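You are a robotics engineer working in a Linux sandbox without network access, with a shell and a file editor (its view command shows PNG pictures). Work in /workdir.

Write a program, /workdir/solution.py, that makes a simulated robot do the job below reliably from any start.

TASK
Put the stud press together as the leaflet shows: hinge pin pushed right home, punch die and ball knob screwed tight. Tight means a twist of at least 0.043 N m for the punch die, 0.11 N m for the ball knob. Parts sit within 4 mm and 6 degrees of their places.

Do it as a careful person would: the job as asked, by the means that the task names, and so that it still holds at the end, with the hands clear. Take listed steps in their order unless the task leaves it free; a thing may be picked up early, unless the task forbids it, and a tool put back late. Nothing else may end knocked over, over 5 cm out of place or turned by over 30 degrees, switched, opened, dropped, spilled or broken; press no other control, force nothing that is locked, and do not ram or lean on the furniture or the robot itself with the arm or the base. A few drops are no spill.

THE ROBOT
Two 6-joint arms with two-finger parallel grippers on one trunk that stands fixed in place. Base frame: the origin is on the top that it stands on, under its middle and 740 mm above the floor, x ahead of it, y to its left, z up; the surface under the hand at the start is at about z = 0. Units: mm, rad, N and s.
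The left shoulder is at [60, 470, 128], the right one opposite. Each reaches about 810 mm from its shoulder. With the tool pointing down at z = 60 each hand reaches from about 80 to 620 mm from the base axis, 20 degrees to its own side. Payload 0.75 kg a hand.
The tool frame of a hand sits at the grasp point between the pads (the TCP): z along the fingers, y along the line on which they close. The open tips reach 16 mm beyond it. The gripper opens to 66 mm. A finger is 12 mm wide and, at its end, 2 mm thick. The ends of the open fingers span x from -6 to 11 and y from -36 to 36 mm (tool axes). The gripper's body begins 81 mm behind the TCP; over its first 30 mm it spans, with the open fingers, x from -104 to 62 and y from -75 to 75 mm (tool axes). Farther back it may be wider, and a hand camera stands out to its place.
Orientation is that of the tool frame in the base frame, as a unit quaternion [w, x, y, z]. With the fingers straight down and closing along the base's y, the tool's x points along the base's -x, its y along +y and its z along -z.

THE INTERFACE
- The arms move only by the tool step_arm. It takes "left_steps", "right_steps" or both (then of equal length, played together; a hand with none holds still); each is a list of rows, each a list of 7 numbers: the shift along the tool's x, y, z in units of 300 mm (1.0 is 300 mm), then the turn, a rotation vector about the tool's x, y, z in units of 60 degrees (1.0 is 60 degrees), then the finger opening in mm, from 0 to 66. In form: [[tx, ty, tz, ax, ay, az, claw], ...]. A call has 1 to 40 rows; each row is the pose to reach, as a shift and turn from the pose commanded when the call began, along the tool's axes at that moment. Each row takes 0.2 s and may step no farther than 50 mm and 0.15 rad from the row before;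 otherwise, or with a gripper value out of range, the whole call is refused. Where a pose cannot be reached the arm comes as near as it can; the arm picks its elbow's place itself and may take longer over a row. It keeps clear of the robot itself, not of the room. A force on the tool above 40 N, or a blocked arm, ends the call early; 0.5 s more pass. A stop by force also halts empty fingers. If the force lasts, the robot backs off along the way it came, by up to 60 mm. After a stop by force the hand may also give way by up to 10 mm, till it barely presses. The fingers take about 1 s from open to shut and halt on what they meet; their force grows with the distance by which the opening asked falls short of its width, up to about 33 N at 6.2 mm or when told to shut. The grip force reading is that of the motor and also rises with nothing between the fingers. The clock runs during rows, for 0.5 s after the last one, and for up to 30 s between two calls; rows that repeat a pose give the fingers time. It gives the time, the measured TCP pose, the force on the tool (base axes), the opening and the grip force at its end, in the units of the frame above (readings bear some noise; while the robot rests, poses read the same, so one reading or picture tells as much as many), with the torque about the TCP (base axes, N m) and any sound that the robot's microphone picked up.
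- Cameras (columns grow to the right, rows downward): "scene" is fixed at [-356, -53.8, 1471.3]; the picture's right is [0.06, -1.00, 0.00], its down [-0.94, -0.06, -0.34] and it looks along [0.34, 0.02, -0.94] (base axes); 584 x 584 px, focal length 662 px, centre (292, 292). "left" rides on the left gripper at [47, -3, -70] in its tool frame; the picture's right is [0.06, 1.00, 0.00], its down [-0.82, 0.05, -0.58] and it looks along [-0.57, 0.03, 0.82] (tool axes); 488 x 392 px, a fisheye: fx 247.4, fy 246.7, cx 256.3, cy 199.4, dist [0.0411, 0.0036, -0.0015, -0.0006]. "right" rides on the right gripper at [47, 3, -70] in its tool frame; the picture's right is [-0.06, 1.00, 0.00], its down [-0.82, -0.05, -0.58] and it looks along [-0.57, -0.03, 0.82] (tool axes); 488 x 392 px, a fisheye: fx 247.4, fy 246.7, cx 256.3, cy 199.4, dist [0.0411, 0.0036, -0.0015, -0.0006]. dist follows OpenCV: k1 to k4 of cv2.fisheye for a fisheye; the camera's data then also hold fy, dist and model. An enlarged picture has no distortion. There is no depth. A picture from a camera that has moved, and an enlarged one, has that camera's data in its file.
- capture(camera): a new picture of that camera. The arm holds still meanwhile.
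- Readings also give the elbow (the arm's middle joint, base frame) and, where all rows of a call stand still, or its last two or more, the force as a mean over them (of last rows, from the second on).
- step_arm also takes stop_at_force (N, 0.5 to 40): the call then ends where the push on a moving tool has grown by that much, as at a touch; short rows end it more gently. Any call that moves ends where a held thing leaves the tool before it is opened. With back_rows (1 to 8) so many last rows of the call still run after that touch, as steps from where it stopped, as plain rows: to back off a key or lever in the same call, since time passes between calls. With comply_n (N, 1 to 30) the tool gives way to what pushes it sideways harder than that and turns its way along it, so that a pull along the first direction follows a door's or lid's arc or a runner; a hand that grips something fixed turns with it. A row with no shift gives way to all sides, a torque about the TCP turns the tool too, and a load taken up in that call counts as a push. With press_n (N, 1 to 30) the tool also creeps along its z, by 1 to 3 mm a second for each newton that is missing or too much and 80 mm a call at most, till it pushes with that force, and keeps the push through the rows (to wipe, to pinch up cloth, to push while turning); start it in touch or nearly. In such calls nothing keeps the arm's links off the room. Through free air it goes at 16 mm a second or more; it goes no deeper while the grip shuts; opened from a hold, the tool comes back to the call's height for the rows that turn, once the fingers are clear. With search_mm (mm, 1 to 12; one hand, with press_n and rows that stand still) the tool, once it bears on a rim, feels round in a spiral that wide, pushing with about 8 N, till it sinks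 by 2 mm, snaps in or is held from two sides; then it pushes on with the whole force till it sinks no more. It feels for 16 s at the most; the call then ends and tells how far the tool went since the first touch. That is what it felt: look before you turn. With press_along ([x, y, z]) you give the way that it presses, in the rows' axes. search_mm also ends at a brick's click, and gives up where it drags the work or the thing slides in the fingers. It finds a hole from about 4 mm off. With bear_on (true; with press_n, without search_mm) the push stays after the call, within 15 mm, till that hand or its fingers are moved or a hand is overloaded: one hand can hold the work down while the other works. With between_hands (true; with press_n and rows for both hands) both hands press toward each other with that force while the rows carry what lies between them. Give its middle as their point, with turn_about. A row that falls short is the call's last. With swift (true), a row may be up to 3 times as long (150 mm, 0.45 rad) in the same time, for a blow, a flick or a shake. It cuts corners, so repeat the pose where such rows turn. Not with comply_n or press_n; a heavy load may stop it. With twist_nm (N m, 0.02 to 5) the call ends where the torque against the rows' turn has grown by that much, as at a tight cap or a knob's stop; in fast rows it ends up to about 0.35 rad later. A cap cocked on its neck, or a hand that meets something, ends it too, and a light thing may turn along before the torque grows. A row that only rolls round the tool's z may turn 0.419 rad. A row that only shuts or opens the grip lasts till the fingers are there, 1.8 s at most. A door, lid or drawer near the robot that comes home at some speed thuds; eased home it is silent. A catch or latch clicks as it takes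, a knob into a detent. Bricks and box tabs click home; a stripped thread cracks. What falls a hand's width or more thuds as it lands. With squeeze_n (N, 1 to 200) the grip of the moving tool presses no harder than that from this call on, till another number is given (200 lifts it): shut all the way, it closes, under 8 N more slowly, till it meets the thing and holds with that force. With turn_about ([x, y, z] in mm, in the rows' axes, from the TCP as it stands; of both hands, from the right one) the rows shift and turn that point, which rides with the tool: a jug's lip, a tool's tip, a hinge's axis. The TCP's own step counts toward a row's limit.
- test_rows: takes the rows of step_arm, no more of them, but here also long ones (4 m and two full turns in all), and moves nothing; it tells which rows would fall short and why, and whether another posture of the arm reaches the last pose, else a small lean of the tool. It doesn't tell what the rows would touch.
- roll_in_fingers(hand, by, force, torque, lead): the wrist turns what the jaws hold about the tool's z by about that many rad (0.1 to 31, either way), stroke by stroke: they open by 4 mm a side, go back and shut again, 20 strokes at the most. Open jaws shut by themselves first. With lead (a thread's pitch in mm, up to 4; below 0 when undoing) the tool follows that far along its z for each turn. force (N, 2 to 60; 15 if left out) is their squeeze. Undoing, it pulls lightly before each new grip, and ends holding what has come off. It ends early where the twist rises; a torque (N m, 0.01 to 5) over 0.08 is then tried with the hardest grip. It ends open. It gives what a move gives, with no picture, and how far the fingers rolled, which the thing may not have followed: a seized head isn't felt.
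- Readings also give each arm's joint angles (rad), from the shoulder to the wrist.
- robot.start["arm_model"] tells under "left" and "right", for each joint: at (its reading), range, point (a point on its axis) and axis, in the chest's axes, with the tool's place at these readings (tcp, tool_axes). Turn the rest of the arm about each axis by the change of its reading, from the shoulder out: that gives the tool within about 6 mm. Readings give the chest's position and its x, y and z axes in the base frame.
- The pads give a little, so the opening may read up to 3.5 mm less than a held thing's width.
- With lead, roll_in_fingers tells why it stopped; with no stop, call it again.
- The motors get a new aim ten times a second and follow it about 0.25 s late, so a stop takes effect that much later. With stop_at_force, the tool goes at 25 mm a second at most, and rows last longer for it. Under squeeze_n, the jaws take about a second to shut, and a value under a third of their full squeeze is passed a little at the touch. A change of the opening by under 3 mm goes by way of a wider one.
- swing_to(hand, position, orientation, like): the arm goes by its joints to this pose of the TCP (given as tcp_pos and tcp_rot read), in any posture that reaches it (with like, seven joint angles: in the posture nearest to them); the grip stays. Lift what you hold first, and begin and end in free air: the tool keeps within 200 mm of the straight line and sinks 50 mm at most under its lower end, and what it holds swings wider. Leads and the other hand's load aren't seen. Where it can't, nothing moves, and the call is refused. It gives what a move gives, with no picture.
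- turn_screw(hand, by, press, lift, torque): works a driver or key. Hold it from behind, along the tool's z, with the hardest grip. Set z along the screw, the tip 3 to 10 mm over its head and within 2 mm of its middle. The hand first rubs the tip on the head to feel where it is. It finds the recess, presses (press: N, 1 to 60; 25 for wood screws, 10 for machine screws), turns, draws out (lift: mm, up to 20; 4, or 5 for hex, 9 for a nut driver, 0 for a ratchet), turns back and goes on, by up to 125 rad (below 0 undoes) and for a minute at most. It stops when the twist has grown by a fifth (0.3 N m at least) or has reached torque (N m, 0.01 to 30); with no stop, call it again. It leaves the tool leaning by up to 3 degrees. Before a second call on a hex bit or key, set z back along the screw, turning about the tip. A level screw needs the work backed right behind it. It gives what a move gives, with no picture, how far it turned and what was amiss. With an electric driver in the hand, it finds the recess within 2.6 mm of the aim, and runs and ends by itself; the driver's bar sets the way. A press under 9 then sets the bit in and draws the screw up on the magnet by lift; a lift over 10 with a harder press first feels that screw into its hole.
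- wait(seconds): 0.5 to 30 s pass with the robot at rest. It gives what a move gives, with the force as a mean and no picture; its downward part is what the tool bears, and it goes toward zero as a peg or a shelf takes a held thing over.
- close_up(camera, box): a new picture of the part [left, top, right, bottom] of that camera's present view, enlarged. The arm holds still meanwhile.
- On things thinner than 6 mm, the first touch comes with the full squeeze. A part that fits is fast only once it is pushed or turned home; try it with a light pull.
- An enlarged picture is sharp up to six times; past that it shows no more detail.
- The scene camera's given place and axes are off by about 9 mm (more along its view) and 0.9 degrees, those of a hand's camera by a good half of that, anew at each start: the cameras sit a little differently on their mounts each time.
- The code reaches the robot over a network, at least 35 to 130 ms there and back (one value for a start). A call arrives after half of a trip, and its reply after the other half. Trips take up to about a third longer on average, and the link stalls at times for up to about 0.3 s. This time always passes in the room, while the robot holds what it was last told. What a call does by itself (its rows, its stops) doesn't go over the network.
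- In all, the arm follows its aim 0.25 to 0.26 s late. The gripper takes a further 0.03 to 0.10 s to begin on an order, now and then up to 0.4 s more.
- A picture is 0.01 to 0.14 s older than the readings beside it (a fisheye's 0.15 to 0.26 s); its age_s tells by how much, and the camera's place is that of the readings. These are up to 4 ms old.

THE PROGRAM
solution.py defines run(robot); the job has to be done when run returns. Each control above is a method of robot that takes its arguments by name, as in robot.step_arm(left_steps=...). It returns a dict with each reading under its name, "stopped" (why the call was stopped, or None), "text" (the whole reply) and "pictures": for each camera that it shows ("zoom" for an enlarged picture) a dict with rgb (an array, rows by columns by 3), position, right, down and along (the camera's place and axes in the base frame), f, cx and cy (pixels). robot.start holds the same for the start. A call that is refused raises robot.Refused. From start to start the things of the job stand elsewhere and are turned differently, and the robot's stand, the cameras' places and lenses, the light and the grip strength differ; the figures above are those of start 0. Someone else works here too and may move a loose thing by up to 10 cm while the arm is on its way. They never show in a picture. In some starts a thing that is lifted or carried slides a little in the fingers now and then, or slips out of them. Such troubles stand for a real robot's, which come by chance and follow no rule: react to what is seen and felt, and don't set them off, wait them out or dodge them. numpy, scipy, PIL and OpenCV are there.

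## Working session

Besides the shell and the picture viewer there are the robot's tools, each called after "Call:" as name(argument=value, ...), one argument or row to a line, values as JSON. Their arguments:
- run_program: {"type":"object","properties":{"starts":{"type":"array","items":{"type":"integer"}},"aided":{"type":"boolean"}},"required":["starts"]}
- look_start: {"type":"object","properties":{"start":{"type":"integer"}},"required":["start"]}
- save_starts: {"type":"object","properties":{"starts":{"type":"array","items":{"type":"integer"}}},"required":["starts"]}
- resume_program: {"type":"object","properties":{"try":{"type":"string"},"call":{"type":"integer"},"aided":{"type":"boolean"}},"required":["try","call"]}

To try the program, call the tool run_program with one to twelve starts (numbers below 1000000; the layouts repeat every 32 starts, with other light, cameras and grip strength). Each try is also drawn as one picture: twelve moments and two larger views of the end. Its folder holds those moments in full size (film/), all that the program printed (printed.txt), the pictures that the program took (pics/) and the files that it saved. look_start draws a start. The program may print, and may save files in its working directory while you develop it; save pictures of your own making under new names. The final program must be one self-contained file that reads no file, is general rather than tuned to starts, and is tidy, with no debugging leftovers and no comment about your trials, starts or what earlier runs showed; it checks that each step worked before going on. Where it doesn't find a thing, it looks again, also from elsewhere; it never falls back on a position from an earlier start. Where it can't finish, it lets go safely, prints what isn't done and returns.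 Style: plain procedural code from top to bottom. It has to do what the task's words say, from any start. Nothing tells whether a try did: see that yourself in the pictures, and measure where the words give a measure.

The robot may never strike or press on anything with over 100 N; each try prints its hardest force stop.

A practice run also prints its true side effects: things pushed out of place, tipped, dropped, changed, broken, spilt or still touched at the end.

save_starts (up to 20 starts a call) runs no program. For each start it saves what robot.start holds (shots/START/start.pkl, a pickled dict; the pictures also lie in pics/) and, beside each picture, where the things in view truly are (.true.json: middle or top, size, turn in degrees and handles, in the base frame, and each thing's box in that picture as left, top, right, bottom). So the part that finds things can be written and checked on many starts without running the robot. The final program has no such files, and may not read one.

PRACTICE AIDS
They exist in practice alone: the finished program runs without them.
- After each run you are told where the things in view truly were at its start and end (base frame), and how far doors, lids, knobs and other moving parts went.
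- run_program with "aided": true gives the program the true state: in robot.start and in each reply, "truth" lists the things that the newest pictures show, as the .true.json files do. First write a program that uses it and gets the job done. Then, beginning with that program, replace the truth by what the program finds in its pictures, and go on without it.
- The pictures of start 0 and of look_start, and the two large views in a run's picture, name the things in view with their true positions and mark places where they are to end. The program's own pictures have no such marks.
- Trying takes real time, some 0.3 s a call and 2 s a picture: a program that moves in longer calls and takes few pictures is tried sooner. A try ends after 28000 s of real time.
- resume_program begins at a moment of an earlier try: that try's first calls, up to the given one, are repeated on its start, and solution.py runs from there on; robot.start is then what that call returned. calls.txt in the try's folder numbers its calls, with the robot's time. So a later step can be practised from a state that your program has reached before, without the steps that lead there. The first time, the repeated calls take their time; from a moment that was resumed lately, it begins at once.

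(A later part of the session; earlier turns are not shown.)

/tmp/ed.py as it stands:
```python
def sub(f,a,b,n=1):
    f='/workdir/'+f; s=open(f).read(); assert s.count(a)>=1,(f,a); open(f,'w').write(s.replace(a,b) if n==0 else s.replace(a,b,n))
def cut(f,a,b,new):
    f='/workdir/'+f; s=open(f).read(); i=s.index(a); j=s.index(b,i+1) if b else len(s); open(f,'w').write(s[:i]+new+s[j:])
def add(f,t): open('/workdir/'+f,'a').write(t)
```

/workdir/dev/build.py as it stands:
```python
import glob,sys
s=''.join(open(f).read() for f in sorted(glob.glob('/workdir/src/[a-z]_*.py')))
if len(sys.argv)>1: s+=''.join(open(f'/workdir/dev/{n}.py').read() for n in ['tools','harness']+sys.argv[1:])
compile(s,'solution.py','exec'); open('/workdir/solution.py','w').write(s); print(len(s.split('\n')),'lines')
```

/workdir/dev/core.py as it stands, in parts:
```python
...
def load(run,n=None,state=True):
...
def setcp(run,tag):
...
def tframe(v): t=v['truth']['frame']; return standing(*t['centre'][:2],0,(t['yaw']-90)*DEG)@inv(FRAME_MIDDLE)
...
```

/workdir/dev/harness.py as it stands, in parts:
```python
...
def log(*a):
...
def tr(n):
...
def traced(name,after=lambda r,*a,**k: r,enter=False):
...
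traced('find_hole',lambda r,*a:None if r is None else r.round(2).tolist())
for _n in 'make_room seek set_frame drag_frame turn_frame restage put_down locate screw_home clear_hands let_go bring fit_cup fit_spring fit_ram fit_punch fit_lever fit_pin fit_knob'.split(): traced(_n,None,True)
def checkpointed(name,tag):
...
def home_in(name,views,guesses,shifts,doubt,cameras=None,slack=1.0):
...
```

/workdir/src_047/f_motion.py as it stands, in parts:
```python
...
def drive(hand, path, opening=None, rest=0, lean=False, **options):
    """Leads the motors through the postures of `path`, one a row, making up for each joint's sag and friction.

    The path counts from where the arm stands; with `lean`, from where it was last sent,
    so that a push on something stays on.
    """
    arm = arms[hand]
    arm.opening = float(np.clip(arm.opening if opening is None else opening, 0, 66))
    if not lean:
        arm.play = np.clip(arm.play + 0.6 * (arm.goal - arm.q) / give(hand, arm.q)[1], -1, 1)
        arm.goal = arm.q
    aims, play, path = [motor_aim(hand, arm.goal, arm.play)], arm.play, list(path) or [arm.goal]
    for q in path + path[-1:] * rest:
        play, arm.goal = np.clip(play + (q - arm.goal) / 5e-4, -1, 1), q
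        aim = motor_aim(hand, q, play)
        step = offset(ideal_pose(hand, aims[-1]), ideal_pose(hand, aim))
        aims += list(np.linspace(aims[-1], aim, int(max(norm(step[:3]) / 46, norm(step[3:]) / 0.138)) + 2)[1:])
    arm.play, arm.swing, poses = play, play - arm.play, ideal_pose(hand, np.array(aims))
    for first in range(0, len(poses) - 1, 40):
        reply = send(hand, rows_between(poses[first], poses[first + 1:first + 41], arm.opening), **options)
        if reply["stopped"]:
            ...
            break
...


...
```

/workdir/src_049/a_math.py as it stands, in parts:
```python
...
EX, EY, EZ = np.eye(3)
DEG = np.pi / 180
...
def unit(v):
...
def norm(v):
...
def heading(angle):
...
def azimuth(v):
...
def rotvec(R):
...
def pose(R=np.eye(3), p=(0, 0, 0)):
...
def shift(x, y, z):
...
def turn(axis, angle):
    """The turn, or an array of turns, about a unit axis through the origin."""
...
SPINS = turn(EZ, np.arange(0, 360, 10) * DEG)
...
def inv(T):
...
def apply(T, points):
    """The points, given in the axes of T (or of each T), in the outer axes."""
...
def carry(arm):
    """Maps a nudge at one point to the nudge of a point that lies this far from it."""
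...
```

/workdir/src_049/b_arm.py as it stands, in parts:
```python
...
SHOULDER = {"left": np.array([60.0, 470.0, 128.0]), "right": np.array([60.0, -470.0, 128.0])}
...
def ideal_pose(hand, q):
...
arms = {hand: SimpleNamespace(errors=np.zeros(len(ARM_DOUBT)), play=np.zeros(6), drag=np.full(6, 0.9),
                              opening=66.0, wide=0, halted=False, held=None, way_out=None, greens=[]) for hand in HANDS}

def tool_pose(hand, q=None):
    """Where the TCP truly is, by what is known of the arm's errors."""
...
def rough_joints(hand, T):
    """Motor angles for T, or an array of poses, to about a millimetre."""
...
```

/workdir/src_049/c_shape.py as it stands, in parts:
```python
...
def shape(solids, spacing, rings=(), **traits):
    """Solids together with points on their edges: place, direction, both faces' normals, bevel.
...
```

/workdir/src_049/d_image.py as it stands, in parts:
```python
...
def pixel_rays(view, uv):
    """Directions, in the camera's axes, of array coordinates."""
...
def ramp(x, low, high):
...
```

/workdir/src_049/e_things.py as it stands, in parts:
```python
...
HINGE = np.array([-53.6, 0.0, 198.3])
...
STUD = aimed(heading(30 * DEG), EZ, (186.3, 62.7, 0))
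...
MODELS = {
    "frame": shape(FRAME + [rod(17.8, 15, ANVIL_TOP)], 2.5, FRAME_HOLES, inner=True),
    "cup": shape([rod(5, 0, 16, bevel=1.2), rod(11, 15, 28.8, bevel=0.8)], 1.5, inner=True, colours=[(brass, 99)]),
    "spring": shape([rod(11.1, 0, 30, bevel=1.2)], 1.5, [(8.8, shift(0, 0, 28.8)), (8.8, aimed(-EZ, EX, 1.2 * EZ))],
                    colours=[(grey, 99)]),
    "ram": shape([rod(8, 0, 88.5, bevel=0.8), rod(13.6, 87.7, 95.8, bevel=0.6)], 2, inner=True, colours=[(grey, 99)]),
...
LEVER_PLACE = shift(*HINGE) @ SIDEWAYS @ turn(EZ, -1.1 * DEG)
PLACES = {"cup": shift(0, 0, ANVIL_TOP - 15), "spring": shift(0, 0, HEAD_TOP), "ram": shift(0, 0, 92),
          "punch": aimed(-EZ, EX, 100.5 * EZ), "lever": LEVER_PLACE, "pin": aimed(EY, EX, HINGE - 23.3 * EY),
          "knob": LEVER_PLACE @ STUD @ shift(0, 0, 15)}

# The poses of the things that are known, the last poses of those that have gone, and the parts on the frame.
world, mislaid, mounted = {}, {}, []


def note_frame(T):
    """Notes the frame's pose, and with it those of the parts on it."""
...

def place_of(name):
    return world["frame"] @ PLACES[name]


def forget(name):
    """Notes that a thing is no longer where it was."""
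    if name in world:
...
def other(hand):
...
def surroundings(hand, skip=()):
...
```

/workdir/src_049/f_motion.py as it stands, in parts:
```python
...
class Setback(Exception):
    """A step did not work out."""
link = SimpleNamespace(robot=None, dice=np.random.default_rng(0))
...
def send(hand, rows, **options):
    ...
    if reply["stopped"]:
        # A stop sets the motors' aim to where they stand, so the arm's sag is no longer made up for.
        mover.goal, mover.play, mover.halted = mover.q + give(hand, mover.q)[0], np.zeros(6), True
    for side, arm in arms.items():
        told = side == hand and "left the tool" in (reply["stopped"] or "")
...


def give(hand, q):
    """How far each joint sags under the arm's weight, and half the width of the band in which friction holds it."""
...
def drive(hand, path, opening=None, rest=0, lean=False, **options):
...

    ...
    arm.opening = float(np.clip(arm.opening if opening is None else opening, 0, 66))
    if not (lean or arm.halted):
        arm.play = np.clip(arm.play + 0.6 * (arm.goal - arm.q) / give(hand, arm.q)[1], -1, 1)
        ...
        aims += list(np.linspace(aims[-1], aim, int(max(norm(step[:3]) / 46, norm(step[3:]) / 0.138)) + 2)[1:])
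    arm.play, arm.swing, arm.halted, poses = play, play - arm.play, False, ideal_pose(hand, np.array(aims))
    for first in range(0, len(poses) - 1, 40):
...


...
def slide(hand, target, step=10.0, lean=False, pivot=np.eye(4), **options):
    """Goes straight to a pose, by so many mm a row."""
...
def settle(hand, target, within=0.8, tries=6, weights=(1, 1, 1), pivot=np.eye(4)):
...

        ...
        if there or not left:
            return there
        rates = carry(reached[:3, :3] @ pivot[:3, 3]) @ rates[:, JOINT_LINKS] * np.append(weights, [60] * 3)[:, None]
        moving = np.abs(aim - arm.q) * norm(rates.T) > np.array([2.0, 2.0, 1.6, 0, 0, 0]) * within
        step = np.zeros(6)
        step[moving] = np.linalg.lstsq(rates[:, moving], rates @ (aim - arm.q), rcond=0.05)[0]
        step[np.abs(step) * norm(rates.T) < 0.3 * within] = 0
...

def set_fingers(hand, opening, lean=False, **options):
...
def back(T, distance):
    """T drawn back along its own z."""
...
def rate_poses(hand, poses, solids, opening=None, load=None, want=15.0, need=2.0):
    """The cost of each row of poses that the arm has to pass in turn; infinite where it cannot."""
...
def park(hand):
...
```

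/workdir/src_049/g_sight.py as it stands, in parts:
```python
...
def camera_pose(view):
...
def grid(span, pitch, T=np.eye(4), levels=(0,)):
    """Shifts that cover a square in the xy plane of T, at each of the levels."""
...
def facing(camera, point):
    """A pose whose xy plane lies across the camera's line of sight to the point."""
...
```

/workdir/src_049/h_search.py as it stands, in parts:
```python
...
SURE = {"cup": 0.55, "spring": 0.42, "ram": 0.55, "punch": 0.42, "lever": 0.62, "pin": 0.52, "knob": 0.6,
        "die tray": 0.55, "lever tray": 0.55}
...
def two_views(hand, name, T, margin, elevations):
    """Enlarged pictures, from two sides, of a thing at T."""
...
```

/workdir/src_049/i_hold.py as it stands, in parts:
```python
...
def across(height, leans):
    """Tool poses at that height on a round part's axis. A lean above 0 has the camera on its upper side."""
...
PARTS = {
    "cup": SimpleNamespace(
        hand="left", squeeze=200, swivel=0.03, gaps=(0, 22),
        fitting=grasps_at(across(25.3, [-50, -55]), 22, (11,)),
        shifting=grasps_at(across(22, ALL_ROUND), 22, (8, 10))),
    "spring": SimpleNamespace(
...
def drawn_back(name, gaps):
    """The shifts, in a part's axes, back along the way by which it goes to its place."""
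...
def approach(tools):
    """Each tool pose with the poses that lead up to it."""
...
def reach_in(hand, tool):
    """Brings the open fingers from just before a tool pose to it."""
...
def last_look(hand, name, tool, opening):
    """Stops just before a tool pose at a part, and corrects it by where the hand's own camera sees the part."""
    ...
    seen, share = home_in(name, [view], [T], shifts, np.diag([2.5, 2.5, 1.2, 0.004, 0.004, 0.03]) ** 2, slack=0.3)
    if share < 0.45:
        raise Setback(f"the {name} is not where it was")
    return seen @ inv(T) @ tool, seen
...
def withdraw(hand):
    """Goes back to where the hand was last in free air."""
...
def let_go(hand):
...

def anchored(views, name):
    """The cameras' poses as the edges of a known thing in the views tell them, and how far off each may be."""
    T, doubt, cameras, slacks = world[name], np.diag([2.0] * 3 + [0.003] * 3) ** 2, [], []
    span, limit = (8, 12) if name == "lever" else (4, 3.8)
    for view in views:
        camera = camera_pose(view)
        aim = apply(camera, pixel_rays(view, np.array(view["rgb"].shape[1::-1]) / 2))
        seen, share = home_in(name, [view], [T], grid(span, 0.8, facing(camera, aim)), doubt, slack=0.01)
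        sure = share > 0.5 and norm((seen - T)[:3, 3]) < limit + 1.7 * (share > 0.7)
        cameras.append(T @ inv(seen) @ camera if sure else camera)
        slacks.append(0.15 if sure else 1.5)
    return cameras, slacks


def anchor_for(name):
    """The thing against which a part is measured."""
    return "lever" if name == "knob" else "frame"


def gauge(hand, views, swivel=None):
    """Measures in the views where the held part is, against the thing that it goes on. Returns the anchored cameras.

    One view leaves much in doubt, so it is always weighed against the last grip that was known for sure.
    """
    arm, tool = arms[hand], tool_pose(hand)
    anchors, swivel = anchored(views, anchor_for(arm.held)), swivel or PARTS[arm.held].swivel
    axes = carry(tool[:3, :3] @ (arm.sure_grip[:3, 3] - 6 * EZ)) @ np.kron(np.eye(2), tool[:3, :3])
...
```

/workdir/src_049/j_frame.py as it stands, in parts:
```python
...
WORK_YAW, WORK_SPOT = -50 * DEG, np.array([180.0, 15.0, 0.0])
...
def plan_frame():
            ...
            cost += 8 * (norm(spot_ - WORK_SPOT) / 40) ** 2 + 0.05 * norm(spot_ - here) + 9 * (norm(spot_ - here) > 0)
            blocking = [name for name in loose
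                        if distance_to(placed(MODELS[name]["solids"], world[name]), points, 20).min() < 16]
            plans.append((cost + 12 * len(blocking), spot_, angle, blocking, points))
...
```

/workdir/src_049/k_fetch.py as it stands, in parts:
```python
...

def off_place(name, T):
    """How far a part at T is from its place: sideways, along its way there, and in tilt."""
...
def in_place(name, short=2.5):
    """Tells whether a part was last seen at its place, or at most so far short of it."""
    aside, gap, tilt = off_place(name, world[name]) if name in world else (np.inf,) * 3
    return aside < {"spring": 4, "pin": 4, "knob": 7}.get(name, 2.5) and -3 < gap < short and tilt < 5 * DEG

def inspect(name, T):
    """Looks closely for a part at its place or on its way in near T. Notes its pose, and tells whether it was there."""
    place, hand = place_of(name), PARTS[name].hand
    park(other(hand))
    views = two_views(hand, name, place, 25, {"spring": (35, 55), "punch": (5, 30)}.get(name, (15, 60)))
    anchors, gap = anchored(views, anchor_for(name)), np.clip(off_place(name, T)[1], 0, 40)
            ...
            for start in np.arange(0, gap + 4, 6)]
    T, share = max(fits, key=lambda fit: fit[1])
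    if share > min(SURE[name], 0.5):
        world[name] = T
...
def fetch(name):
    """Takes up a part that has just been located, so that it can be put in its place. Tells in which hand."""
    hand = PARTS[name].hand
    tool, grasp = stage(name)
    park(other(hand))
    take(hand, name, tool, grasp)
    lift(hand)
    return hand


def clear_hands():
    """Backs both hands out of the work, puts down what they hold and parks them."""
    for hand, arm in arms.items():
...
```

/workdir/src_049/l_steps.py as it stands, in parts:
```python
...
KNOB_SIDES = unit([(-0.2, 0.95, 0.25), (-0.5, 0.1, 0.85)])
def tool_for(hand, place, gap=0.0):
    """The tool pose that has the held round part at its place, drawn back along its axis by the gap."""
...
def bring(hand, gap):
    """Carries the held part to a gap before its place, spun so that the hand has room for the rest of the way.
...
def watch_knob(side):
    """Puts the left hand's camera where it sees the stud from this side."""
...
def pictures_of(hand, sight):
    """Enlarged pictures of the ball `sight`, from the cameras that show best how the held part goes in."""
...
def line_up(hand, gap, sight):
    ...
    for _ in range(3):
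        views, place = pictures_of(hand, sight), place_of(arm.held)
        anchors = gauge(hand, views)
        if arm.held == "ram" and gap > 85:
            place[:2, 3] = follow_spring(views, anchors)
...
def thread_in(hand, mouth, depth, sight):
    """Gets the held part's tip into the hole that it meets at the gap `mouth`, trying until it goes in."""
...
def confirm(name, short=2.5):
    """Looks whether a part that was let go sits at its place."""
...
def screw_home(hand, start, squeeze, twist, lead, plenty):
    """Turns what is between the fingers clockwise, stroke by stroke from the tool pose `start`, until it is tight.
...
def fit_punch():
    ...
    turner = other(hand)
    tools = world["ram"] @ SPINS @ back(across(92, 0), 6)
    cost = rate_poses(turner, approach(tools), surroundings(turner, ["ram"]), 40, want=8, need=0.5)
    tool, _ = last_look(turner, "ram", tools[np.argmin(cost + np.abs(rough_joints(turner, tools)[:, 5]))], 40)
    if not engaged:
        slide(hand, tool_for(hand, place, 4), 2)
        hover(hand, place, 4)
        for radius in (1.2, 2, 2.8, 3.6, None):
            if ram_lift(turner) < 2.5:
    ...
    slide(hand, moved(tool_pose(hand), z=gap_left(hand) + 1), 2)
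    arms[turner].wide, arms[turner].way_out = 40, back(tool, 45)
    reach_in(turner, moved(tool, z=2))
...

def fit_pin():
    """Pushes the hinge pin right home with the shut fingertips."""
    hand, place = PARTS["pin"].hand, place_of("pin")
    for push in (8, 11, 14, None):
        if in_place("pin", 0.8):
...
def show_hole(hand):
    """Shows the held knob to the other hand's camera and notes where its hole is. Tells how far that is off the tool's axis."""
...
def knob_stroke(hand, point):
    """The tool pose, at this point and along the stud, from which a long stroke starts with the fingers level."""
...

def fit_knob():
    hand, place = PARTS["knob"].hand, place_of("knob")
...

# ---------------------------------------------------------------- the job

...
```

```bash
cd /workdir && cat > /tmp/e1.py <<'EOF'
exec(open('/workdir/dev/ed.py').read())
# 1 halted
sub('src/b_arm.py',"wide=0, halted=False, held=None","wide=0, held=None")
sub('src/f_motion.py','''        # A stop sets the motors' aim to where they stand, so the arm's sag is no longer made up for.
        mover.goal, mover.play, mover.halted = mover.q + give(hand, mover.q)[0], np.zeros(6), True
''','''        mover.goal, mover.play = mover.q, np.zeros(6)
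''')
sub('src/f_motion.py',"    if not (lean or arm.halted):","    if not lean:")
sub('src/f_motion.py',"    arm.play, arm.swing, arm.halted, poses = play, play - arm.play, False, ideal_pose(hand, np.array(aims))","    arm.play, arm.swing, poses = play, play - arm.play, ideal_pose(hand, np.array(aims))")
# 4 settle
sub('src/f_motion.py','''            return there
        rates = carry(''','''            return there
        if norm(miss[:3]) > 6 or norm(miss[3:]) > 0.025 * max(within, 1):
            slide(hand, target, 4, pivot=pivot)
            continue
        rates = carry(''')
# 3
sub('src/i_hold.py',"    if share < 0.45:\n","    if share < (0.3 if name in mounted else 0.45):\n")
# 2
sub('src/j_frame.py','''            blocking = [name for name in loose
''','''            cost += 60 * ramp(norm((spot_ + 48 * heading(WORK_YAW) - SHOULDER["right"])[:2]), 485, 525) ** 2
            blocking = [name for name in loose
''')
sub('src/l_steps.py','''    tools = world["ram"] @ SPINS @ back(across(92, 0), 6)
    cost = rate_poses(turner, approach(tools), surroundings(turner, ["ram"]), 40, want=8, need=0.5)
    tool, _ = last_look(turner, "ram", tools[np.argmin(cost + np.abs(rough_joints(turner, tools)[:, 5]))], 40)
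''','''    tools = world["ram"] @ SPINS @ back(across(92, 0), 6)
    leaning = turn(unit(np.cross(tools[0, :3, 3] - SHOULDER[turner], EZ)), 10 * DEG)
    leaning = pose(leaning[:3, :3] @ tools[:, :3, :3], tools[:, :3, 3])
    cost = rate_poses(turner, approach(leaning), surroundings(turner, ["ram"]), 40, want=8, need=0.5)
    best = np.argmin(cost + np.abs(rough_joints(turner, tools)[:, 5]))
    tool = last_look(turner, "ram", leaning[best], 40)[1] @ inv(world["ram"]) @ tools[best]
''')
sub('src/l_steps.py','''arms[turner].wide, arms[turner].way_out = 40, back(tool, 45)''','''arms[turner].wide, arms[turner].way_out = 40, tool_pose(turner)''')
# 5 lever sway
sub('src/e_things.py','''def place_of(name):
    return world["frame"] @ PLACES[name]
''','''def place_of(name):
    """Where a part belongs. The knob's place swings with the lever."""
    if name == "knob" and "lever" in mounted:
        return world["lever"] @ inv(LEVER_PLACE) @ PLACES[name]
    return world["frame"] @ PLACES[name]
''')
sub('src/e_things.py','''          "knob": LEVER_PLACE @ STUD @ shift(0, 0, 15)}
''','''          "knob": LEVER_PLACE @ STUD @ shift(0, 0, 15)}

# The lever has play in its hinge, and may stand aside by so much.
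SWAYS = turn(EY, np.array([0, -1.5, 1.5, -3, 3]) * DEG)
''')
cut('src/i_hold.py','def anchored(views, name):','def gauge(','''def anchored(views, name):
    """The cameras' poses as the edges of a known thing in the views tell them, and how far off each may be."""
    T, doubt, cameras, slacks = world[name], np.diag([2.0] * 3 + [0.003] * 3) ** 2, [], []
    for view in views:
        camera = camera_pose(view)
        aim = apply(camera, pixel_rays(view, np.array(view["rgb"].shape[1::-1]) / 2))
        seen, share = home_in(name, [view], [T], grid(4, 0.8, facing(camera, aim)), doubt, slack=0.01)
        sure = share > (0.3 if name == "lever" else 0.5) and norm((seen - T)[:3, 3]) < 3.8 + 1.7 * (share > 0.7)
        cameras.append(T @ inv(seen) @ camera if sure else camera)
        slacks.append(0.15 if sure else 1.5)
    return cameras, slacks


def anchors_for(name, views):
    """The cameras, anchored on the thing that a part goes on. Where that is the lever, notes how it has swung."""
    if name != "knob":
        return anchored(views, "frame")
    place = place_of("lever")
    T, share = home_in("lever", views, place @ SWAYS, grid(6, 1.3, place @ STUD), np.diag([1.0] * 3 + [0.03] * 3) ** 2)
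    if share > 0.3:
        world["lever"] = T
    return anchored(views, "lever")


''')
sub('src/i_hold.py',"anchored(views, anchor_for(arm.held)), swivel","anchors_for(arm.held, views), swivel")
cut('src/k_fetch.py','''    place, hand = place_of(name), PARTS[name].hand
    park(other(hand))
    views = two_views''','''    T, share = max(fits, key=lambda fit: fit[1])
    if share > min(SURE''','''    hand = PARTS[name].hand
    park(other(hand))
    views = two_views(hand, name, place_of(name), 25, {"spring": (35, 55), "punch": (5, 30)}.get(name, (15, 60)))
    anchors, place, gap = anchors_for(name, views), place_of(name), np.clip(off_place(name, T)[1], 0, 40)
    span, gap, tilt = (8, max(gap, 9), 0.002) if name == "knob" else (4, gap, 0.03)
    doubt, shifts = np.diag([2.5] * 3 + [tilt] * 3) ** 2, grid(span, 1.3, place, range(-3, 4))
    sways = SWAYS if name == "lever" else SWAYS[:1]
    fits = [home_in(name, views, place @ drawn_back(name, start) @ sways, shifts, doubt, *anchors)
            for start in np.arange(0, gap + 4, 6)]
''')
sub('src/k_fetch.py',"and -3 < gap < short and tilt < 5 * DEG","and -3.5 < gap < short and tilt < 6 * DEG")
sub('src/l_steps.py','''        views, place = pictures_of(hand, sight), place_of(arm.held)
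        anchors = gauge(hand, views)
''','''        views = pictures_of(hand, sight)
        anchors, place = gauge(hand, views), place_of(arm.held)
''')
# 6 centre
cut('src/l_steps.py','def fit_knob():','# ---------------------------------------------------------------- the job','''def reach_for_knob(hand):
    """Puts the open fingers round the knob on its stud. Returns the tool pose."""
    park(other(hand))
    tool, _ = last_look(hand, "knob", knob_stroke(hand, apply(world["knob"], 3 * EZ)), 46)
    arms[hand].wide, arms[hand].way_out = 46, back(tool, 45)
    reach_in(hand, tool)
    return tool


def swing_straight(hand):
    """Swings the lever by its knob, about the hinge, into the frame's middle plane."""
    hinge = world["frame"] @ shift(*HINGE)
    swing = hinge @ turn(EZ, -azimuth((inv(hinge) @ place_of("knob"))[:3, 3])) @ inv(hinge)
    slide(hand, swing @ tool_pose(hand, arms[hand].goal), 1.5, lean=True, rest=1)
    note_frame(world["frame"])


def fit_knob():
    hand = PARTS["knob"].hand
    if in_place("knob", 10):
        start = reach_for_knob(hand)
    else:
        fetch("knob")
        if show_hole(hand) > 9 * DEG:
            raise Setback("the knob's hole points aside")
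        bring(hand, 40)
        slide(hand, tool_for(hand, place_of("knob"), 21), 5)
        watch_knob(KNOB_SIDES[0])
        thread_in(hand, 11.3, 8, (apply(place_of("knob"), -2 * EZ), 45))
        swing_straight(hand)
        arms[hand].wide, world["knob"] = 46, place_of("knob")
        start = knob_stroke(hand, tool_for(hand, world["knob"], 6.5)[:3, 3])
    screw_home(hand, start, PARTS["knob"].squeeze, 0.14, 1.0, 56)
    withdraw(hand)
    confirm("knob", 4)


def straighten_lever():
    """Sees to it that the lever is left in the middle of its play."""
    hand = PARTS["knob"].hand
    for limit in (2, 2.5, 3, 3.5):
        if not inspect("lever", place_of("lever")):
            break
        world["knob"] = place_of("knob")
        if abs((inv(world["frame"]) @ world["knob"])[1, 3]) < limit:
            return
        reach_for_knob(hand)
        set_fingers(hand, 0, squeeze_n=8)
        swing_straight(hand)
        let_go(hand)
    raise Setback("the lever does not stand straight")


''')
sub('src/l_steps.py','''    fit_pin()
    mounted.append("pin")
''','''    fit_pin()
    mounted.append("pin")
    straighten_lever()
''')
sub('dev/harness.py',"fit_pin fit_knob'","fit_pin fit_knob straighten_lever reach_for_knob'")
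add('dev/harness.py','''
def sway_(): return (inv(world['frame'])@place_of('knob'))[:3,3].round(1).tolist()
traced('anchors_for',lambda r,n,v:(n,r[1],sway_() if n in('knob',) else ''))
_swing=swing_straight
def swing_straight(h):
    log('swing from',sway_(),tr('knob'),'tcp',apply(inv(world['frame']),tool_pose(h)[:3,3])); _swing(h); link.robot.capture(camera='scene'); log('swung',tr('knob'),'tcp',apply(inv(world['frame']),tool_pose(h)[:3,3]))
''')
EOF
python3 /tmp/e1.py && grep -n "anchor_for\|halted" src/*.py dev/harness.py; python3 dev/build.py all; W=220 dev/sh.sh 049_start1 0 9999 | grep -n "inspect" 
```

```text
2836 lines
47:[170 432s]   inspect ['cup', True, [[222.8, -31.3, 34.3], 'z', [-0.01, 0.0, 1.0], 'aside 0.5 gap -0.4 tilt 0.6', 'TRUE [225.0, -27.0, 35.0] in frame [-0.3, 0.3, 35.0] yaw 86.0 tilt 0']]
59:[198 484s]   inspect ['spring', True, [[221.6, -30.9, 164.4], 'z', [0.0, 0.02, 1.0], 'aside 0.9 gap -0.3 tilt 0.9', 'TRUE [224.0, -27.0, 165.0] in frame [-0.9, -0.5, 165.0] yaw 108.0 tilt 0']]
77:[244 565s]   inspect ['ram', True, [[223.1, -31.3, 139.9], 'z', [-0.01, -0.0, 1.0], 'aside 1.1 gap -0.1 tilt 0.5', 'TRUE [225.0, -28.0, 140.0] in frame [0.5, -0.4, 140.0] yaw 143.0 tilt 0']]
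113:[358 820s]   inspect ['punch', True, [[222.3, -31.2, 85.3], 'z', [0.02, 0.02, -1.0], 'aside 0.4 gap -0.1 tilt 1.6', 'TRUE [225.0, -27.0, 85.0] in frame [-0.3, 0.3, 85.0] yaw 95.0 tilt 0']]
142:[431 962s]   inspect ['lever', True, [[244.9, -65.1, 226.7], 'z', [-0.8, -0.6, 0.0], 'aside 0.2 gap 0.5 tilt 2.6', 'TRUE [247.0, -62.0, 229.0] in frame [40.6, -6.1, 229.0] yaw 38.0 tilt 61']]
145:[436 976s]  inspect ['pin', True, [[195.4, 14.9, 197.6], 'z', [0.77, 0.64, -0.01], 'aside 1.1 gap 2.7 tilt 0.9', 'TRUE [196.0, 18.0, 198.0] in frame [-53.3, 7.9, 198.0] yaw 130.0 tilt 92']]
148:[445 996s]   inspect ['pin', True, [[193.3, 13.2, 198.2], 'z', [0.77, 0.64, -0.0], 'aside 1.0 gap 0.1 tilt 0.7', 'TRUE [194.0, 16.0, 199.0] in frame [-53.1, 5.1, 199.0] yaw 130.0 tilt 91']]
211:[698 1491s]   inspect ['knob', True, [[310.8, -146.0, 261.9], 'z', [0.55, -0.68, 0.48], 'aside 4.1 gap -3.3 tilt 0.0', 'TRUE [315.0, -145.0, 265.0] in frame [147.8, -9.2, 265.0] yaw -21.0 tilt 61']]
216:[708 1510s]  inspect ['knob', True, [[311.1, -146.9, 265.8], 'z', [0.55, -0.68, 0.48], 'aside 3.7 gap -1.0 tilt 0.0', 'TRUE [315.0, -145.0, 265.0] in frame [147.8, -9.2, 265.0] yaw -21.0 tilt 61']]
226:[739 1549s]   inspect ['knob', True, [[309.7, -151.5, 267.3], 'z', [0.55, -0.68, 0.48], 'aside 7.3 gap 2.1 tilt 0.0', 'TRUE [313.0, -146.0, 265.0] in frame [147.3, -11.4, 265.0] yaw -19.0 tilt 61']]
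232:[751 1570s]  inspect ['knob', True, [[310.8, -145.4, 264.2], 'z', [0.55, -0.68, 0.48], 'aside 3.4 gap -2.9 tilt 0.0', 'TRUE [313.0, -146.0, 265.0] in frame [147.3, -11.4, 265.0] yaw -19.0 tilt 61']]
242:[777 1604s]   inspect ['knob', True, [[311.0, -146.1, 263.7], 'z', [0.55, -0.68, 0.48], 'aside 3.5 gap -2.6 tilt 0.0', 'TRUE [314.0, -146.0, 265.0] in frame [147.9, -10.6, 265.0] yaw -20.0 tilt 61']]
245:[782 1616s]  inspect ['pin', True, [[195.0, 14.4, 198.6], 'z', [0.75, 0.66, 0.04], 'aside 1.7 gap 2.1 tilt 3.1', 'TRUE [196.0, 17.0, 199.0] in frame [-52.5, 7.3, 199.0] yaw 131.0 tilt 90']]
248:[791 1638s]   inspect ['pin', True, [[193.3, 13.1, 199.2], 'z', [0.77, 0.64, 0.02], 'aside 0.9 gap -0.0 tilt 1.3', 'TRUE [194.0, 16.0, 199.0] in frame [-53.1, 5.1, 199.0] yaw 131.0 tilt 90']]
```

```bash
cd /workdir && sed -i 's/set_fingers(hand, 0, squeeze_n=8)/set_fingers(hand, 0, squeeze_n=PARTS["knob"].squeeze)/' src/l_steps.py && cat > /tmp/t1.py <<'EOF'
exec(open('/workdir/dev/core.py').read())
import re
for s in (1,2,4,6,7,8,9,10,12,13,15):
    run=f'049_start{s}'
    L=open(f'runs/{run}/log.txt').read().split('\n')
    for i,l in enumerate(L):
        if "inspect ['lever'" in l:
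            ns=[eval(re.search(r'fit lever (\[.*?\])',x).group(1)) for x in L[i-3:i] if 'fit lever' in x][-1]
            setcp(run,'lever')
            V=[load(run,n) for n in ns]
            place=place_of('lever'); anchors=anchors_for('lever',V)
            doubt, shifts = np.diag([2.5] * 3 + [0.03] * 3) ** 2, grid(4, 1.3, place, range(-3, 4))
            t0=time.time()
            T,sh=home_in('lever',V,place@SWAYS,shifts,doubt,*anchors)
            world['lever']=T
            if 'lever' not in mounted: mounted.append('lever')
            F=inv(world['frame']); t=V[-1]['truth']; TF=inv(tframe(V[-1]))
            print(s,round(sh,2),anchors[1],'centre',apply(F@T,MODELS['lever']['middle']).round(1),'true',apply(TF,t['lever']['centre']).round(1),'knob',(F@place_of('knob'))[:3,3].round(1),'yaw true',t['lever']['yaw']-t['frame']['yaw'],'seen',round(azimuth((F@T)[:3,0])/DEG,1),round(time.time()-t0,1), 'rotvec',(rotvec(inv(place)@T)/DEG).round(1))
EOF
python3 /tmp/t1.py
```

```text
1 0.88 [0.15, 0.15] centre [ 40.   -4.  226.7] true [ 40.6  -6.1 229. ] knob [146.5  -8.8 264.3] yaw true -3.0 seen -2.7 0.4 rotvec [-0.1 -2.7 -0.2]
2 0.86 [0.15, 0.15] centre [ 40.2  -2.4 225.6] true [ 40.5  -4.6 229. ] knob [147.5  -5.1 261.4] yaw true -3.0 seen -1.5 0.5 rotvec [-0.2 -1.5 -1.2]
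4 0.9 [0.15, 0.15] centre [ 41.2   1.9 227.3] true [ 41.4  -0.2 229. ] knob [147.8   3.5 265. ] yaw true 0.0 seen 0.9 0.5 rotvec [-0.   0.9 -0.2]
6 0.9 [0.15, 0.15] centre [ 41.3  -5.1 227.4] true [ 41.9  -4.5 229. ] knob [147.7 -11.2 265.3] yaw true -3.0 seen -3.2 0.4 rotvec [ 0.1 -3.2 -0. ]
6 0.92 [0.15, 0.15] centre [ 43.2  -5.5 228.3] true [ 41.9  -4.5 229. ] knob [149.6 -11.  266. ] yaw true -3.0 seen -2.8 0.5 rotvec [ 0.5 -2.8 -0.1]
7 0.92 [0.15, 0.15] centre [ 42.1   2.4 227.5] true [ 41.5   3.7 229. ] knob [148.7   4.5 265.1] yaw true 2.0 seen 1.1 0.5 rotvec [-0.1  1.1 -0.2]
8 0.88 [0.15, 0.15] centre [ 41.5  -0.  227.6] true [ 42.3   0.4 229. ] knob [148.1  -0.6 265.1] yaw true 0.0 seen -0.4 0.4 rotvec [-0.2 -0.4 -0.3]
9 0.89 [0.15, 0.15] centre [ 41.6  -0.  227.3] true [ 40.7  -0.5 229. ] knob [148.1   0.5 265.1] yaw true 0.0 seen 0.4 0.5 rotvec [ 0.3  0.4 -0.1]
10 0.89 [0.15, 0.15] centre [ 41.4  -2.3 226. ] true [ 41.6  -3.1 229. ] knob [147.7  -4.9 264.4] yaw true -2.0 seen -1.0 0.5 rotvec [ 0.9 -1.   0.2]
12 0.89 [0.15, 0.15] centre [ 41.2  -4.5 227.1] true [ 41.4  -5.4 229. ] knob [147.7  -9.5 264.5] yaw true -3.0 seen -2.7 0.4 rotvec [ 0.2 -2.7 -0.3]
13 0.89 [0.15, 0.15] centre [ 41.5  -1.5 227.7] true [ 41.6  -1.7 229. ] knob [147.9  -3.5 265.7] yaw true -1.0 seen -0.9 0.4 rotvec [ 0.5 -0.9  0.1]
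15 0.8 [0.15, 0.15] centre [ 41.5   1.9 227.8] true [ 41.7   2.3 229. ] knob [148.2   4.1 265. ] yaw true 1.0 seen 1.3 0.4 rotvec [ 0.2  1.3 -0.4]
```

```bash
cd /workdir && sed -i 's/{"spring": (35, 55), "punch": (5, 30)}.get(name, (15, 60)))/VIEW_RISE.get(name, (15, 60)))/' src/k_fetch.py && python3 - <<'EOF'
exec(open('/workdir/dev/ed.py').read())
sub('src/k_fetch.py','''def off_place(name, T):''','''# From how high, in degrees, some parts are best seen at their places.
VIEW_RISE = {"spring": (35, 55), "punch": (5, 30), "lever": (30, 80)}


def off_place(name, T):''')
EOF
cat > /tmp/t2.py <<'EOF'
exec(open('/workdir/dev/core.py').read())
import re
for s in (1,2,4,6,7,8,9,10,12,13,15):
    run=f'049_start{s}'
    L=open(f'runs/{run}/log.txt').read().split('\n')
    i0=[i for i,l in enumerate(L) if '>> fit_knob' in l][0]
    done=set(); c=0
    for i,l in enumerate(L[i0:],i0):
        m=re.search(r'fit knob (\[\d+, \d+\])',l)
        if not m or m.group(1) in done or not any('fit lever' in x for x in L[i-3:i]): continue
        done.add(m.group(1)); ns=eval(m.group(1)); c+=1
        if c>6 and 'inspect' not in ''.join(L[i:i+4]): continue
        setcp(run,'pin')
        V=[load(run,n) for n in ns]
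        t0=time.time()
        place=place_of('lever')
        T, share = home_in("lever", V, place @ SWAYS, grid(6, 1.3, place @ STUD), np.diag([1.0] * 3 + [0.03] * 3) ** 2)
        world['lever']=T
        shs=[]
        for v in V:
            camera=camera_pose(v); aim = apply(camera, pixel_rays(v, np.array(v["rgb"].shape[1::-1]) / 2))
            seen, sh = home_in('lever', [v], [T], grid(4, 0.8, facing(camera, aim)), np.diag([2.0] * 3 + [0.003] * 3) ** 2, slack=0.01)
            shs.append((round(float(sh),2),round(float(norm((seen-T)[:3,3])),1)))
        F=inv(world['frame']); t=V[-1]['truth']; TF=inv(tframe(V[-1]))
        print(s,ns,round(share,2),shs,'knob place',(F@place_of('knob'))[:3,3].round(1),'true lever',apply(TF,t['lever']['centre']).round(1),'knob',apply(TF,t['knob']['centre']).round(1),'rv',(rotvec(inv(place)@T)/DEG).round(1),round(time.time()-t0,1))
EOF
python3 /tmp/t2.py
```

```text
1 [467, 469] 0.85 [(0.95, 1.6), (0.77, 1.6)] knob place [146.9  -9.1 266.3] true lever [ 41.2  -5.3 229. ] knob [165.3  -5.8 276. ] rv [ 0.  -2.8  0.3] 0.5
1 [472, 474] 0.84 [(0.76, 1.3), (0.92, 1.3)] knob place [147.1  -9.5 266. ] true lever [ 41.2  -5.3 229. ] knob [156.9  -7.8 275. ] rv [ 0.2 -2.8  0.3] 0.5
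1 [482, 484] 0.79 [(0.92, 1.3), (0.66, 1.3)] knob place [146.9  -8.6 266.1] true lever [ 41.2  -5.3 229. ] knob [159.6  -4.8 278. ] rv [ 0.  -2.6  0.3] 0.6
1 [492, 494] 0.8 [(0.69, 1.2), (0.91, 1.1)] knob place [147.3  -8.2 265.7] true lever [ 40.5  -4.6 229. ] knob [160.3  -5.5 278. ] rv [ 0.1 -2.5  0.1] 0.5
1 [499, 501] 0.9 [(0.94, 1.2), (0.84, 1.4)] knob place [147.2  -8.5 265.4] true lever [ 40.5  -4.6 229. ] knob [158.8  -4.2 275. ] rv [ 0.2 -2.5  0. ] 0.6
1 [508, 510] 0.87 [(0.79, 1.5), (0.93, 1.2)] knob place [147.4  -8.3 265.4] true lever [ 40.5  -4.6 229. ] knob [158.8  -4.2 278. ] rv [ 0.1 -2.5 -0.1] 0.6
1 [696, 698] 0.78 [(0.77, 1.4), (0.83, 2.1)] knob place [147.1  -7.4 264.8] true lever [ 41.1  -3.9 229. ] knob [147.8  -9.2 265. ] rv [ 0.1 -1.9 -0.3] 0.6
1 [706, 708] 0.73 [(0.96, 0.8), (0.51, 0.6)] knob place [147.2  -6.2 264.5] true lever [ 41.1  -3.9 229. ] knob [147.8  -9.2 265. ] rv [ 0.2 -1.6 -0.3] 0.6
1 [737, 739] 0.82 [(0.79, 0.9), (0.91, 1.2)] knob place [146.4  -8.6 264.7] true lever [ 41.2  -5.3 229. ] knob [147.3 -11.4 265. ] rv [ 0.3 -2.2 -0.1] 0.6
1 [749, 751] 0.81 [(0.9, 1.6), (0.76, 1.1)] knob place [146.9  -9.1 264.9] true lever [ 41.2  -5.3 229. ] knob [147.3 -11.4 265. ] rv [ 0.2 -2.3 -0.2] 0.5
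1 [775, 777] 0.8 [(0.72, 1.3), (0.95, 0.7)] knob place [147.1  -8.8 264.7] true lever [ 41.2  -5.3 229. ] knob [147.9 -10.6 265. ] rv [ 0.4 -2.2 -0.2] 0.5
2 [646, 648] 0.74 [(0.84, 1.2), (0.67, 0.3)] knob place [146.5  -6.2 266.1] true lever [ 40.5  -4.6 229. ] knob [167.9  -2.8 277. ] rv [-0.2 -2.   0.4] 0.5
2 [650, 652] 0.78 [(0.7, 0.7), (0.88, 1.1)] knob place [146.9  -6.2 265.6] true lever [ 40.5  -4.6 229. ] knob [157.4  -4.3 275. ] rv [ 0.  -1.9  0.2] 0.5
2 [656, 658] 0.84 [(0.84, 1.1), (0.82, 0.6)] knob place [146.7  -6.2 265.6] true lever [ 40.5  -4.6 229. ] knob [160.1  -2.7 278. ] rv [ 0.3 -1.8  0.2] 0.6
2 [666, 669] 0.88 [(0.84, 1.0), (0.91, 1.7)] knob place [146.7  -6.2 265.2] true lever [ 40.5  -4.6 229. ] knob [159.5  -3.4 282. ] rv [ 0.2 -1.9  0.1] 0.6
2 [671, 673] 0.84 [(0.9, 1.6), (0.74, 1.1)] knob place [146.8  -6.1 265. ] true lever [ 40.5  -4.6 229. ] knob [160.5  -8.3 275. ] rv [-0.5 -2.1  0.1] 0.5
2 [679, 681] 0.86 [(0.73, 1.3), (0.88, 2.1)] knob place [147.   -5.8 265.2] true lever [ 40.5  -4.6 229. ] knob [159.1  -8.4 270. ] rv [-0.6 -2.1  0.1] 0.5
2 [778, 780] 0.85 [(0.93, 0.7), (0.79, 2.1)] knob place [148.2   3.9 263.4] true lever [ 41.5   1.1 229. ] knob [148.3   3.6 265. ] rv [-0.1  1.2 -0.5] 0.6
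2 [803, 805] 0.84 [(0.8, 1.4), (0.89, 1.4)] knob place [147.8  -0.4 264. ] true lever [ 40.8   0.3 229. ] knob [147.2  -0.7 265. ] rv [ 0.   0.  -0.4] 0.6
4 [444, 446] 0.86 [(0.86, 1.4), (0.86, 1.5)] knob place [147.    6.4 265.3] true lever [ 42.1   0.6 229. ] knob [164.6  -2.9 280. ] rv [-0.3  1.3 -0. ] 0.5
4 [452, 454] 0.88 [(0.89, 1.1), (0.86, 1.3)] knob place [146.9   6.5 266. ] true lever [ 42.1   0.6 229. ] knob [161.7   1.2 274. ] rv [-0.4  1.4  0. ] 0.5
4 [460, 462] 0.87 [(0.9, 2.0), (0.89, 0.9)] knob place [146.    7.  266.9] true lever [ 40.7   1.8 229. ] knob [153.8   4.9 270. ] rv [-0.3  1.5  0.6] 0.6
4 [534, 536] 0.93 [(0.9, 1.1), (0.97, 0.5)] knob place [146.9   4.3 264.4] true lever [ 41.3   2.6 229. ] knob [148.1   4.6 265. ] rv [-0.   1.2 -0.1] 0.6
6 [532, 534] 0.89 [(0.95, 1.3), (0.82, 1.0)] knob place [147.   -8.2 265.9] true lever [ 41.9  -4.5 229. ] knob [163.7  -3.1 278. ] rv [ 0.1 -2.7  0.2] 0.6
6 [538, 540] 0.87 [(0.83, 0.9), (0.91, 1.6)] knob place [146.4  -7.5 265.7] true lever [ 40.5  -4.6 229. ] knob [158.7  -2.8 276. ] rv [ 0.2 -2.4  0.3] 0.6
6 [543, 545] 0.91 [(0.9, 1.6), (0.93, 1.0)] knob place [146.5  -7.2 265.8] true lever [ 40.5  -4.6 229. ] knob [160.2  -4.1 274. ] rv [ 0.2 -2.4  0.4] 0.6
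6 [547, 549] 0.91 [(0.88, 1.0), (0.94, 1.4)] knob place [146.4  -7.4 265.8] true lever [ 40.5  -4.6 229. ] knob [162.   -9.6 273. ] rv [ 0.2 -2.4  0.4] 0.5
6 [551, 553] 0.89 [(0.95, 1.9), (0.85, 0.7)] knob place [146.6  -7.6 265.7] true lever [ 40.5  -4.6 229. ] knob [153.6 -10.2 270. ] rv [-0.3 -2.7  0.3] 0.6
6 [637, 639] 0.75 [(0.72, 1.2), (0.84, 0.7)] knob place [147.2  -8.  264.2] true lever [ 41.8  -3.1 229. ] knob [148.5  -8.4 265. ] rv [ 0.5 -2.1 -0.3] 0.6
7 [455, 457] 0.93 [(0.98, 1.1), (0.88, 1.5)] knob place [147.6   5.2 265.3] true lever [ 41.5   3.7 229. ] knob [163.3   3.7 276. ] rv [-0.3  1.3 -0. ] 0.5
7 [463, 465] 0.94 [(0.92, 1.4), (0.96, 0.9)] knob place [147.5   5.3 265.3] true lever [ 41.5   3.7 229. ] knob [161.2   9.1 275. ] rv [-0.3  1.3 -0.1] 0.6
7 [471, 473] 0.9 [(0.93, 1.2), (0.87, 1.4)] knob place [147.4   4.1 265.1] true lever [ 41.5   3.7 229. ] knob [155.    7.7 269. ] rv [-0.1  1.  -0.1] 0.6
7 [556, 558] 0.88 [(0.91, 2.3), (0.85, 1.6)] knob place [148.3   1.4 263.8] true lever [ 40.9   2.9 229. ] knob [148.1   5.4 265. ] rv [-0.1  0.6 -0.3] 0.6
8 [509, 511] 0.88 [(0.91, 1.0), (0.83, 1.3)] knob place [146.9   1.5 265.1] true lever [ 41.6   1.  229. ] knob [167.2   1.4 281. ] rv [ 0.1  0.3 -0.1] 0.5
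8 [517, 519] 0.88 [(0.82, 1.0), (0.93, 1.1)] knob place [146.8   1.6 265.2] true lever [ 41.6   1.  229. ] knob [160.    2.2 274. ] rv [ 0.1  0.3 -0. ] 0.5
8 [524, 526] 0.86 [(0.92, 1.1), (0.82, 1.3)] knob place [146.7   0.6 264.9] true lever [ 40.9   0.3 229. ] knob [155.1   1.  269. ] rv [ 0.4  0.  -0.1] 0.5
8 [608, 610] 0.81 [(0.74, 1.2), (0.94, 0.9)] knob place [147.3   0.4 263.8] true lever [ 42.2   1.8 229. ] knob [148.6   2.6 265. ] rv [ 0.2  0.2 -0.4] 0.6
9 [445, 447] 0.91 [(0.94, 1.1), (0.86, 1.7)] knob place [147.3   1.5 265.5] true lever [ 40.7  -0.5 229. ] knob [164.4  -2.7 276. ] rv [-0.   0.4  0. ] 0.6
9 [450, 452] 0.92 [(0.9, 1.3), (0.95, 0.7)] knob place [146.8   1.  266.1] true lever [ 40.7  -0.5 229. ] knob [153.2  -0.9 270. ] rv [0.  0.3 0.2] 0.5
9 [531, 533] 0.93 [(0.92, 1.2), (0.98, 1.3)] knob place [147.6   0.8 264.9] true lever [ 41.4   0.2 229. ] knob [148.3  -0.  265. ] rv [ 0.6  0.3 -0.4] 0.6
10 [537, 539] 0.72 [(0.86, 2.1), (0.81, 2.7)] knob place [147.   -1.2 265.6] true lever [ 41.6  -3.1 229. ] knob [165.8  -7.2 278. ] rv [ 0.1 -0.8  0. ] 0.5
10 [546, 548] 0.84 [(0.87, 2.0), (0.95, 1.6)] knob place [147.5  -0.8 266.3] true lever [ 41.6  -3.1 229. ] knob [153.7  -7.1 269. ] rv [-0.1 -0.7  0.2] 0.5
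10 [629, 631] 0.86 [(0.81, 1.6), (0.93, 0.9)] knob place [147.3  -2.9 265. ] true lever [ 41.6  -3.1 229. ] knob [148.7  -6.7 265. ] rv [ 0.6 -0.9 -0.2] 0.5
12 [427, 429] 0.84 [(0.95, 1.1), (0.74, 0.7)] knob place [146.6  -7.6 265.5] true lever [ 41.4  -5.4 229. ] knob [167.5  -2.9 277. ] rv [ 0.4 -2.2  0.2] 0.5
12 [437, 439] 0.8 [(0.72, 0.9), (0.87, 0.7)] knob place [146.1  -7.7 265.7] true lever [ 40.7  -4.7 229. ] knob [159.7  -2.8 279. ] rv [ 0.5 -2.1  0.3] 0.5
12 [445, 447] 0.82 [(0.86, 0.9), (0.77, 0.9)] knob place [146.2  -7.9 265.7] true lever [ 40.7  -4.7 229. ] knob [157.8  -5.1 274. ] rv [ 0.6 -2.3  0.3] 0.5
12 [455, 457] 0.87 [(0.78, 0.8), (0.99, 1.0)] knob place [146.   -7.1 265.6] true lever [ 40.7  -4.7 229. ] knob [159.6  -1.4 275. ] rv [ 0.5 -2.   0.3] 0.5
12 [465, 467] 0.81 [(0.93, 0.8), (0.67, 0.7)] knob place [145.7  -6.2 265.8] true lever [ 40.7  -4.7 229. ] knob [156.9  -3.1 279. ] rv [ 0.4 -1.8  0.4] 0.6
12 [472, 474] 0.8 [(0.66, 0.7), (0.94, 0.9)] knob place [146.1  -6.2 265.7] true lever [ 40.7  -4.7 229. ] knob [159.2  -5.  275. ] rv [ 0.4 -1.9  0.2] 0.6
12 [573, 575] 0.78 [(0.68, 0.2), (0.81, 0.8)] knob place [147.1  -7.3 263.9] true lever [ 41.3  -4.  229. ] knob [147.4  -8.2 265. ] rv [ 0.2 -1.9 -0.2] 0.5
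13 [548, 550] 0.86 [(0.91, 1.5), (0.79, 1.7)] knob place [147.4  -1.  265.5] true lever [ 42.2  -0.9 229. ] knob [165.5  -1.5 276. ] rv [-0.  -0.4 -0. ] 0.5
13 [553, 555] 0.82 [(0.81, 0.8), (0.83, 0.7)] knob place [146.5  -1.3 266.7] true lever [ 41.5  -0.2 229. ] knob [154.8  -1.4 269. ] rv [ 0.2 -0.3  0.3] 0.5
13 [631, 633] 0.88 [(0.87, 1.5), (0.9, 0.8)] knob place [147.4  -1.5 264.3] true lever [ 41.5  -0.2 229. ] knob [148.4  -1.  265. ] rv [ 0.  -0.5 -0.4] 0.6
15 [427, 429] 0.9 [(0.92, 0.6), (0.88, 1.1)] knob place [147.    3.6 265. ] true lever [ 41.7   2.3 229. ] knob [164.6  -1.1 275. ] rv [-0.3  0.9 -0.2] 0.5
15 [434, 436] 0.85 [(0.88, 1.1), (0.83, 0.9)] knob place [147.1   3.7 265.1] true lever [ 41.7   2.3 229. ] knob [161.7   4.9 275. ] rv [-0.3  0.9 -0.1] 0.6
15 [442, 444] 0.86 [(0.87, 1.1), (0.83, 1.4)] knob place [147.    3.5 264.8] true lever [ 41.7   2.3 229. ] knob [154.7   4.1 269. ] rv [ 0.   0.9 -0.2] 0.6
15 [524, 526] 0.77 [(0.61, 1.1), (0.95, 1.1)] knob place [146.7   2.2 264.1] true lever [ 42.4   1.7 229. ] knob [149.1   3.4 265. ] rv [ 0.8  0.9 -0.3] 0.6
```

```bash
cd /workdir && python3 dev/build.py all && python3 dev/names.py
```

```text
2840 lines
unused local R shape
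unused local one shape
unused local other shape
unused local along find_edges
unused local marks paced
unused local doubt find_leaflet
unused local lookup plan_search
unused local middle near_poses
unused local tilts near_poses
unused local level near_poses
unused local solids go_and_see
unused local stand set_frame
unused local anchors inspect
unused local doubt inspect
unused local shifts inspect
unused local sways inspect
unused local usual stations
unused local T restage
unused local tools fit_pin
unused local m draw
unused local r draw
unused campose
unused rect
unused sheet
unused st
unused toview
long lines [2661, 2667, 2673, 2678, 2692, 2700, 2705, 2716, 2717, 2720, 2731, 2734, 2738, 2742, 2748, 2756, 2759, 2766, 2770, 2781, 2782, 2786, 2796, 2799, 2820, 2824, 2825, 2838]
```

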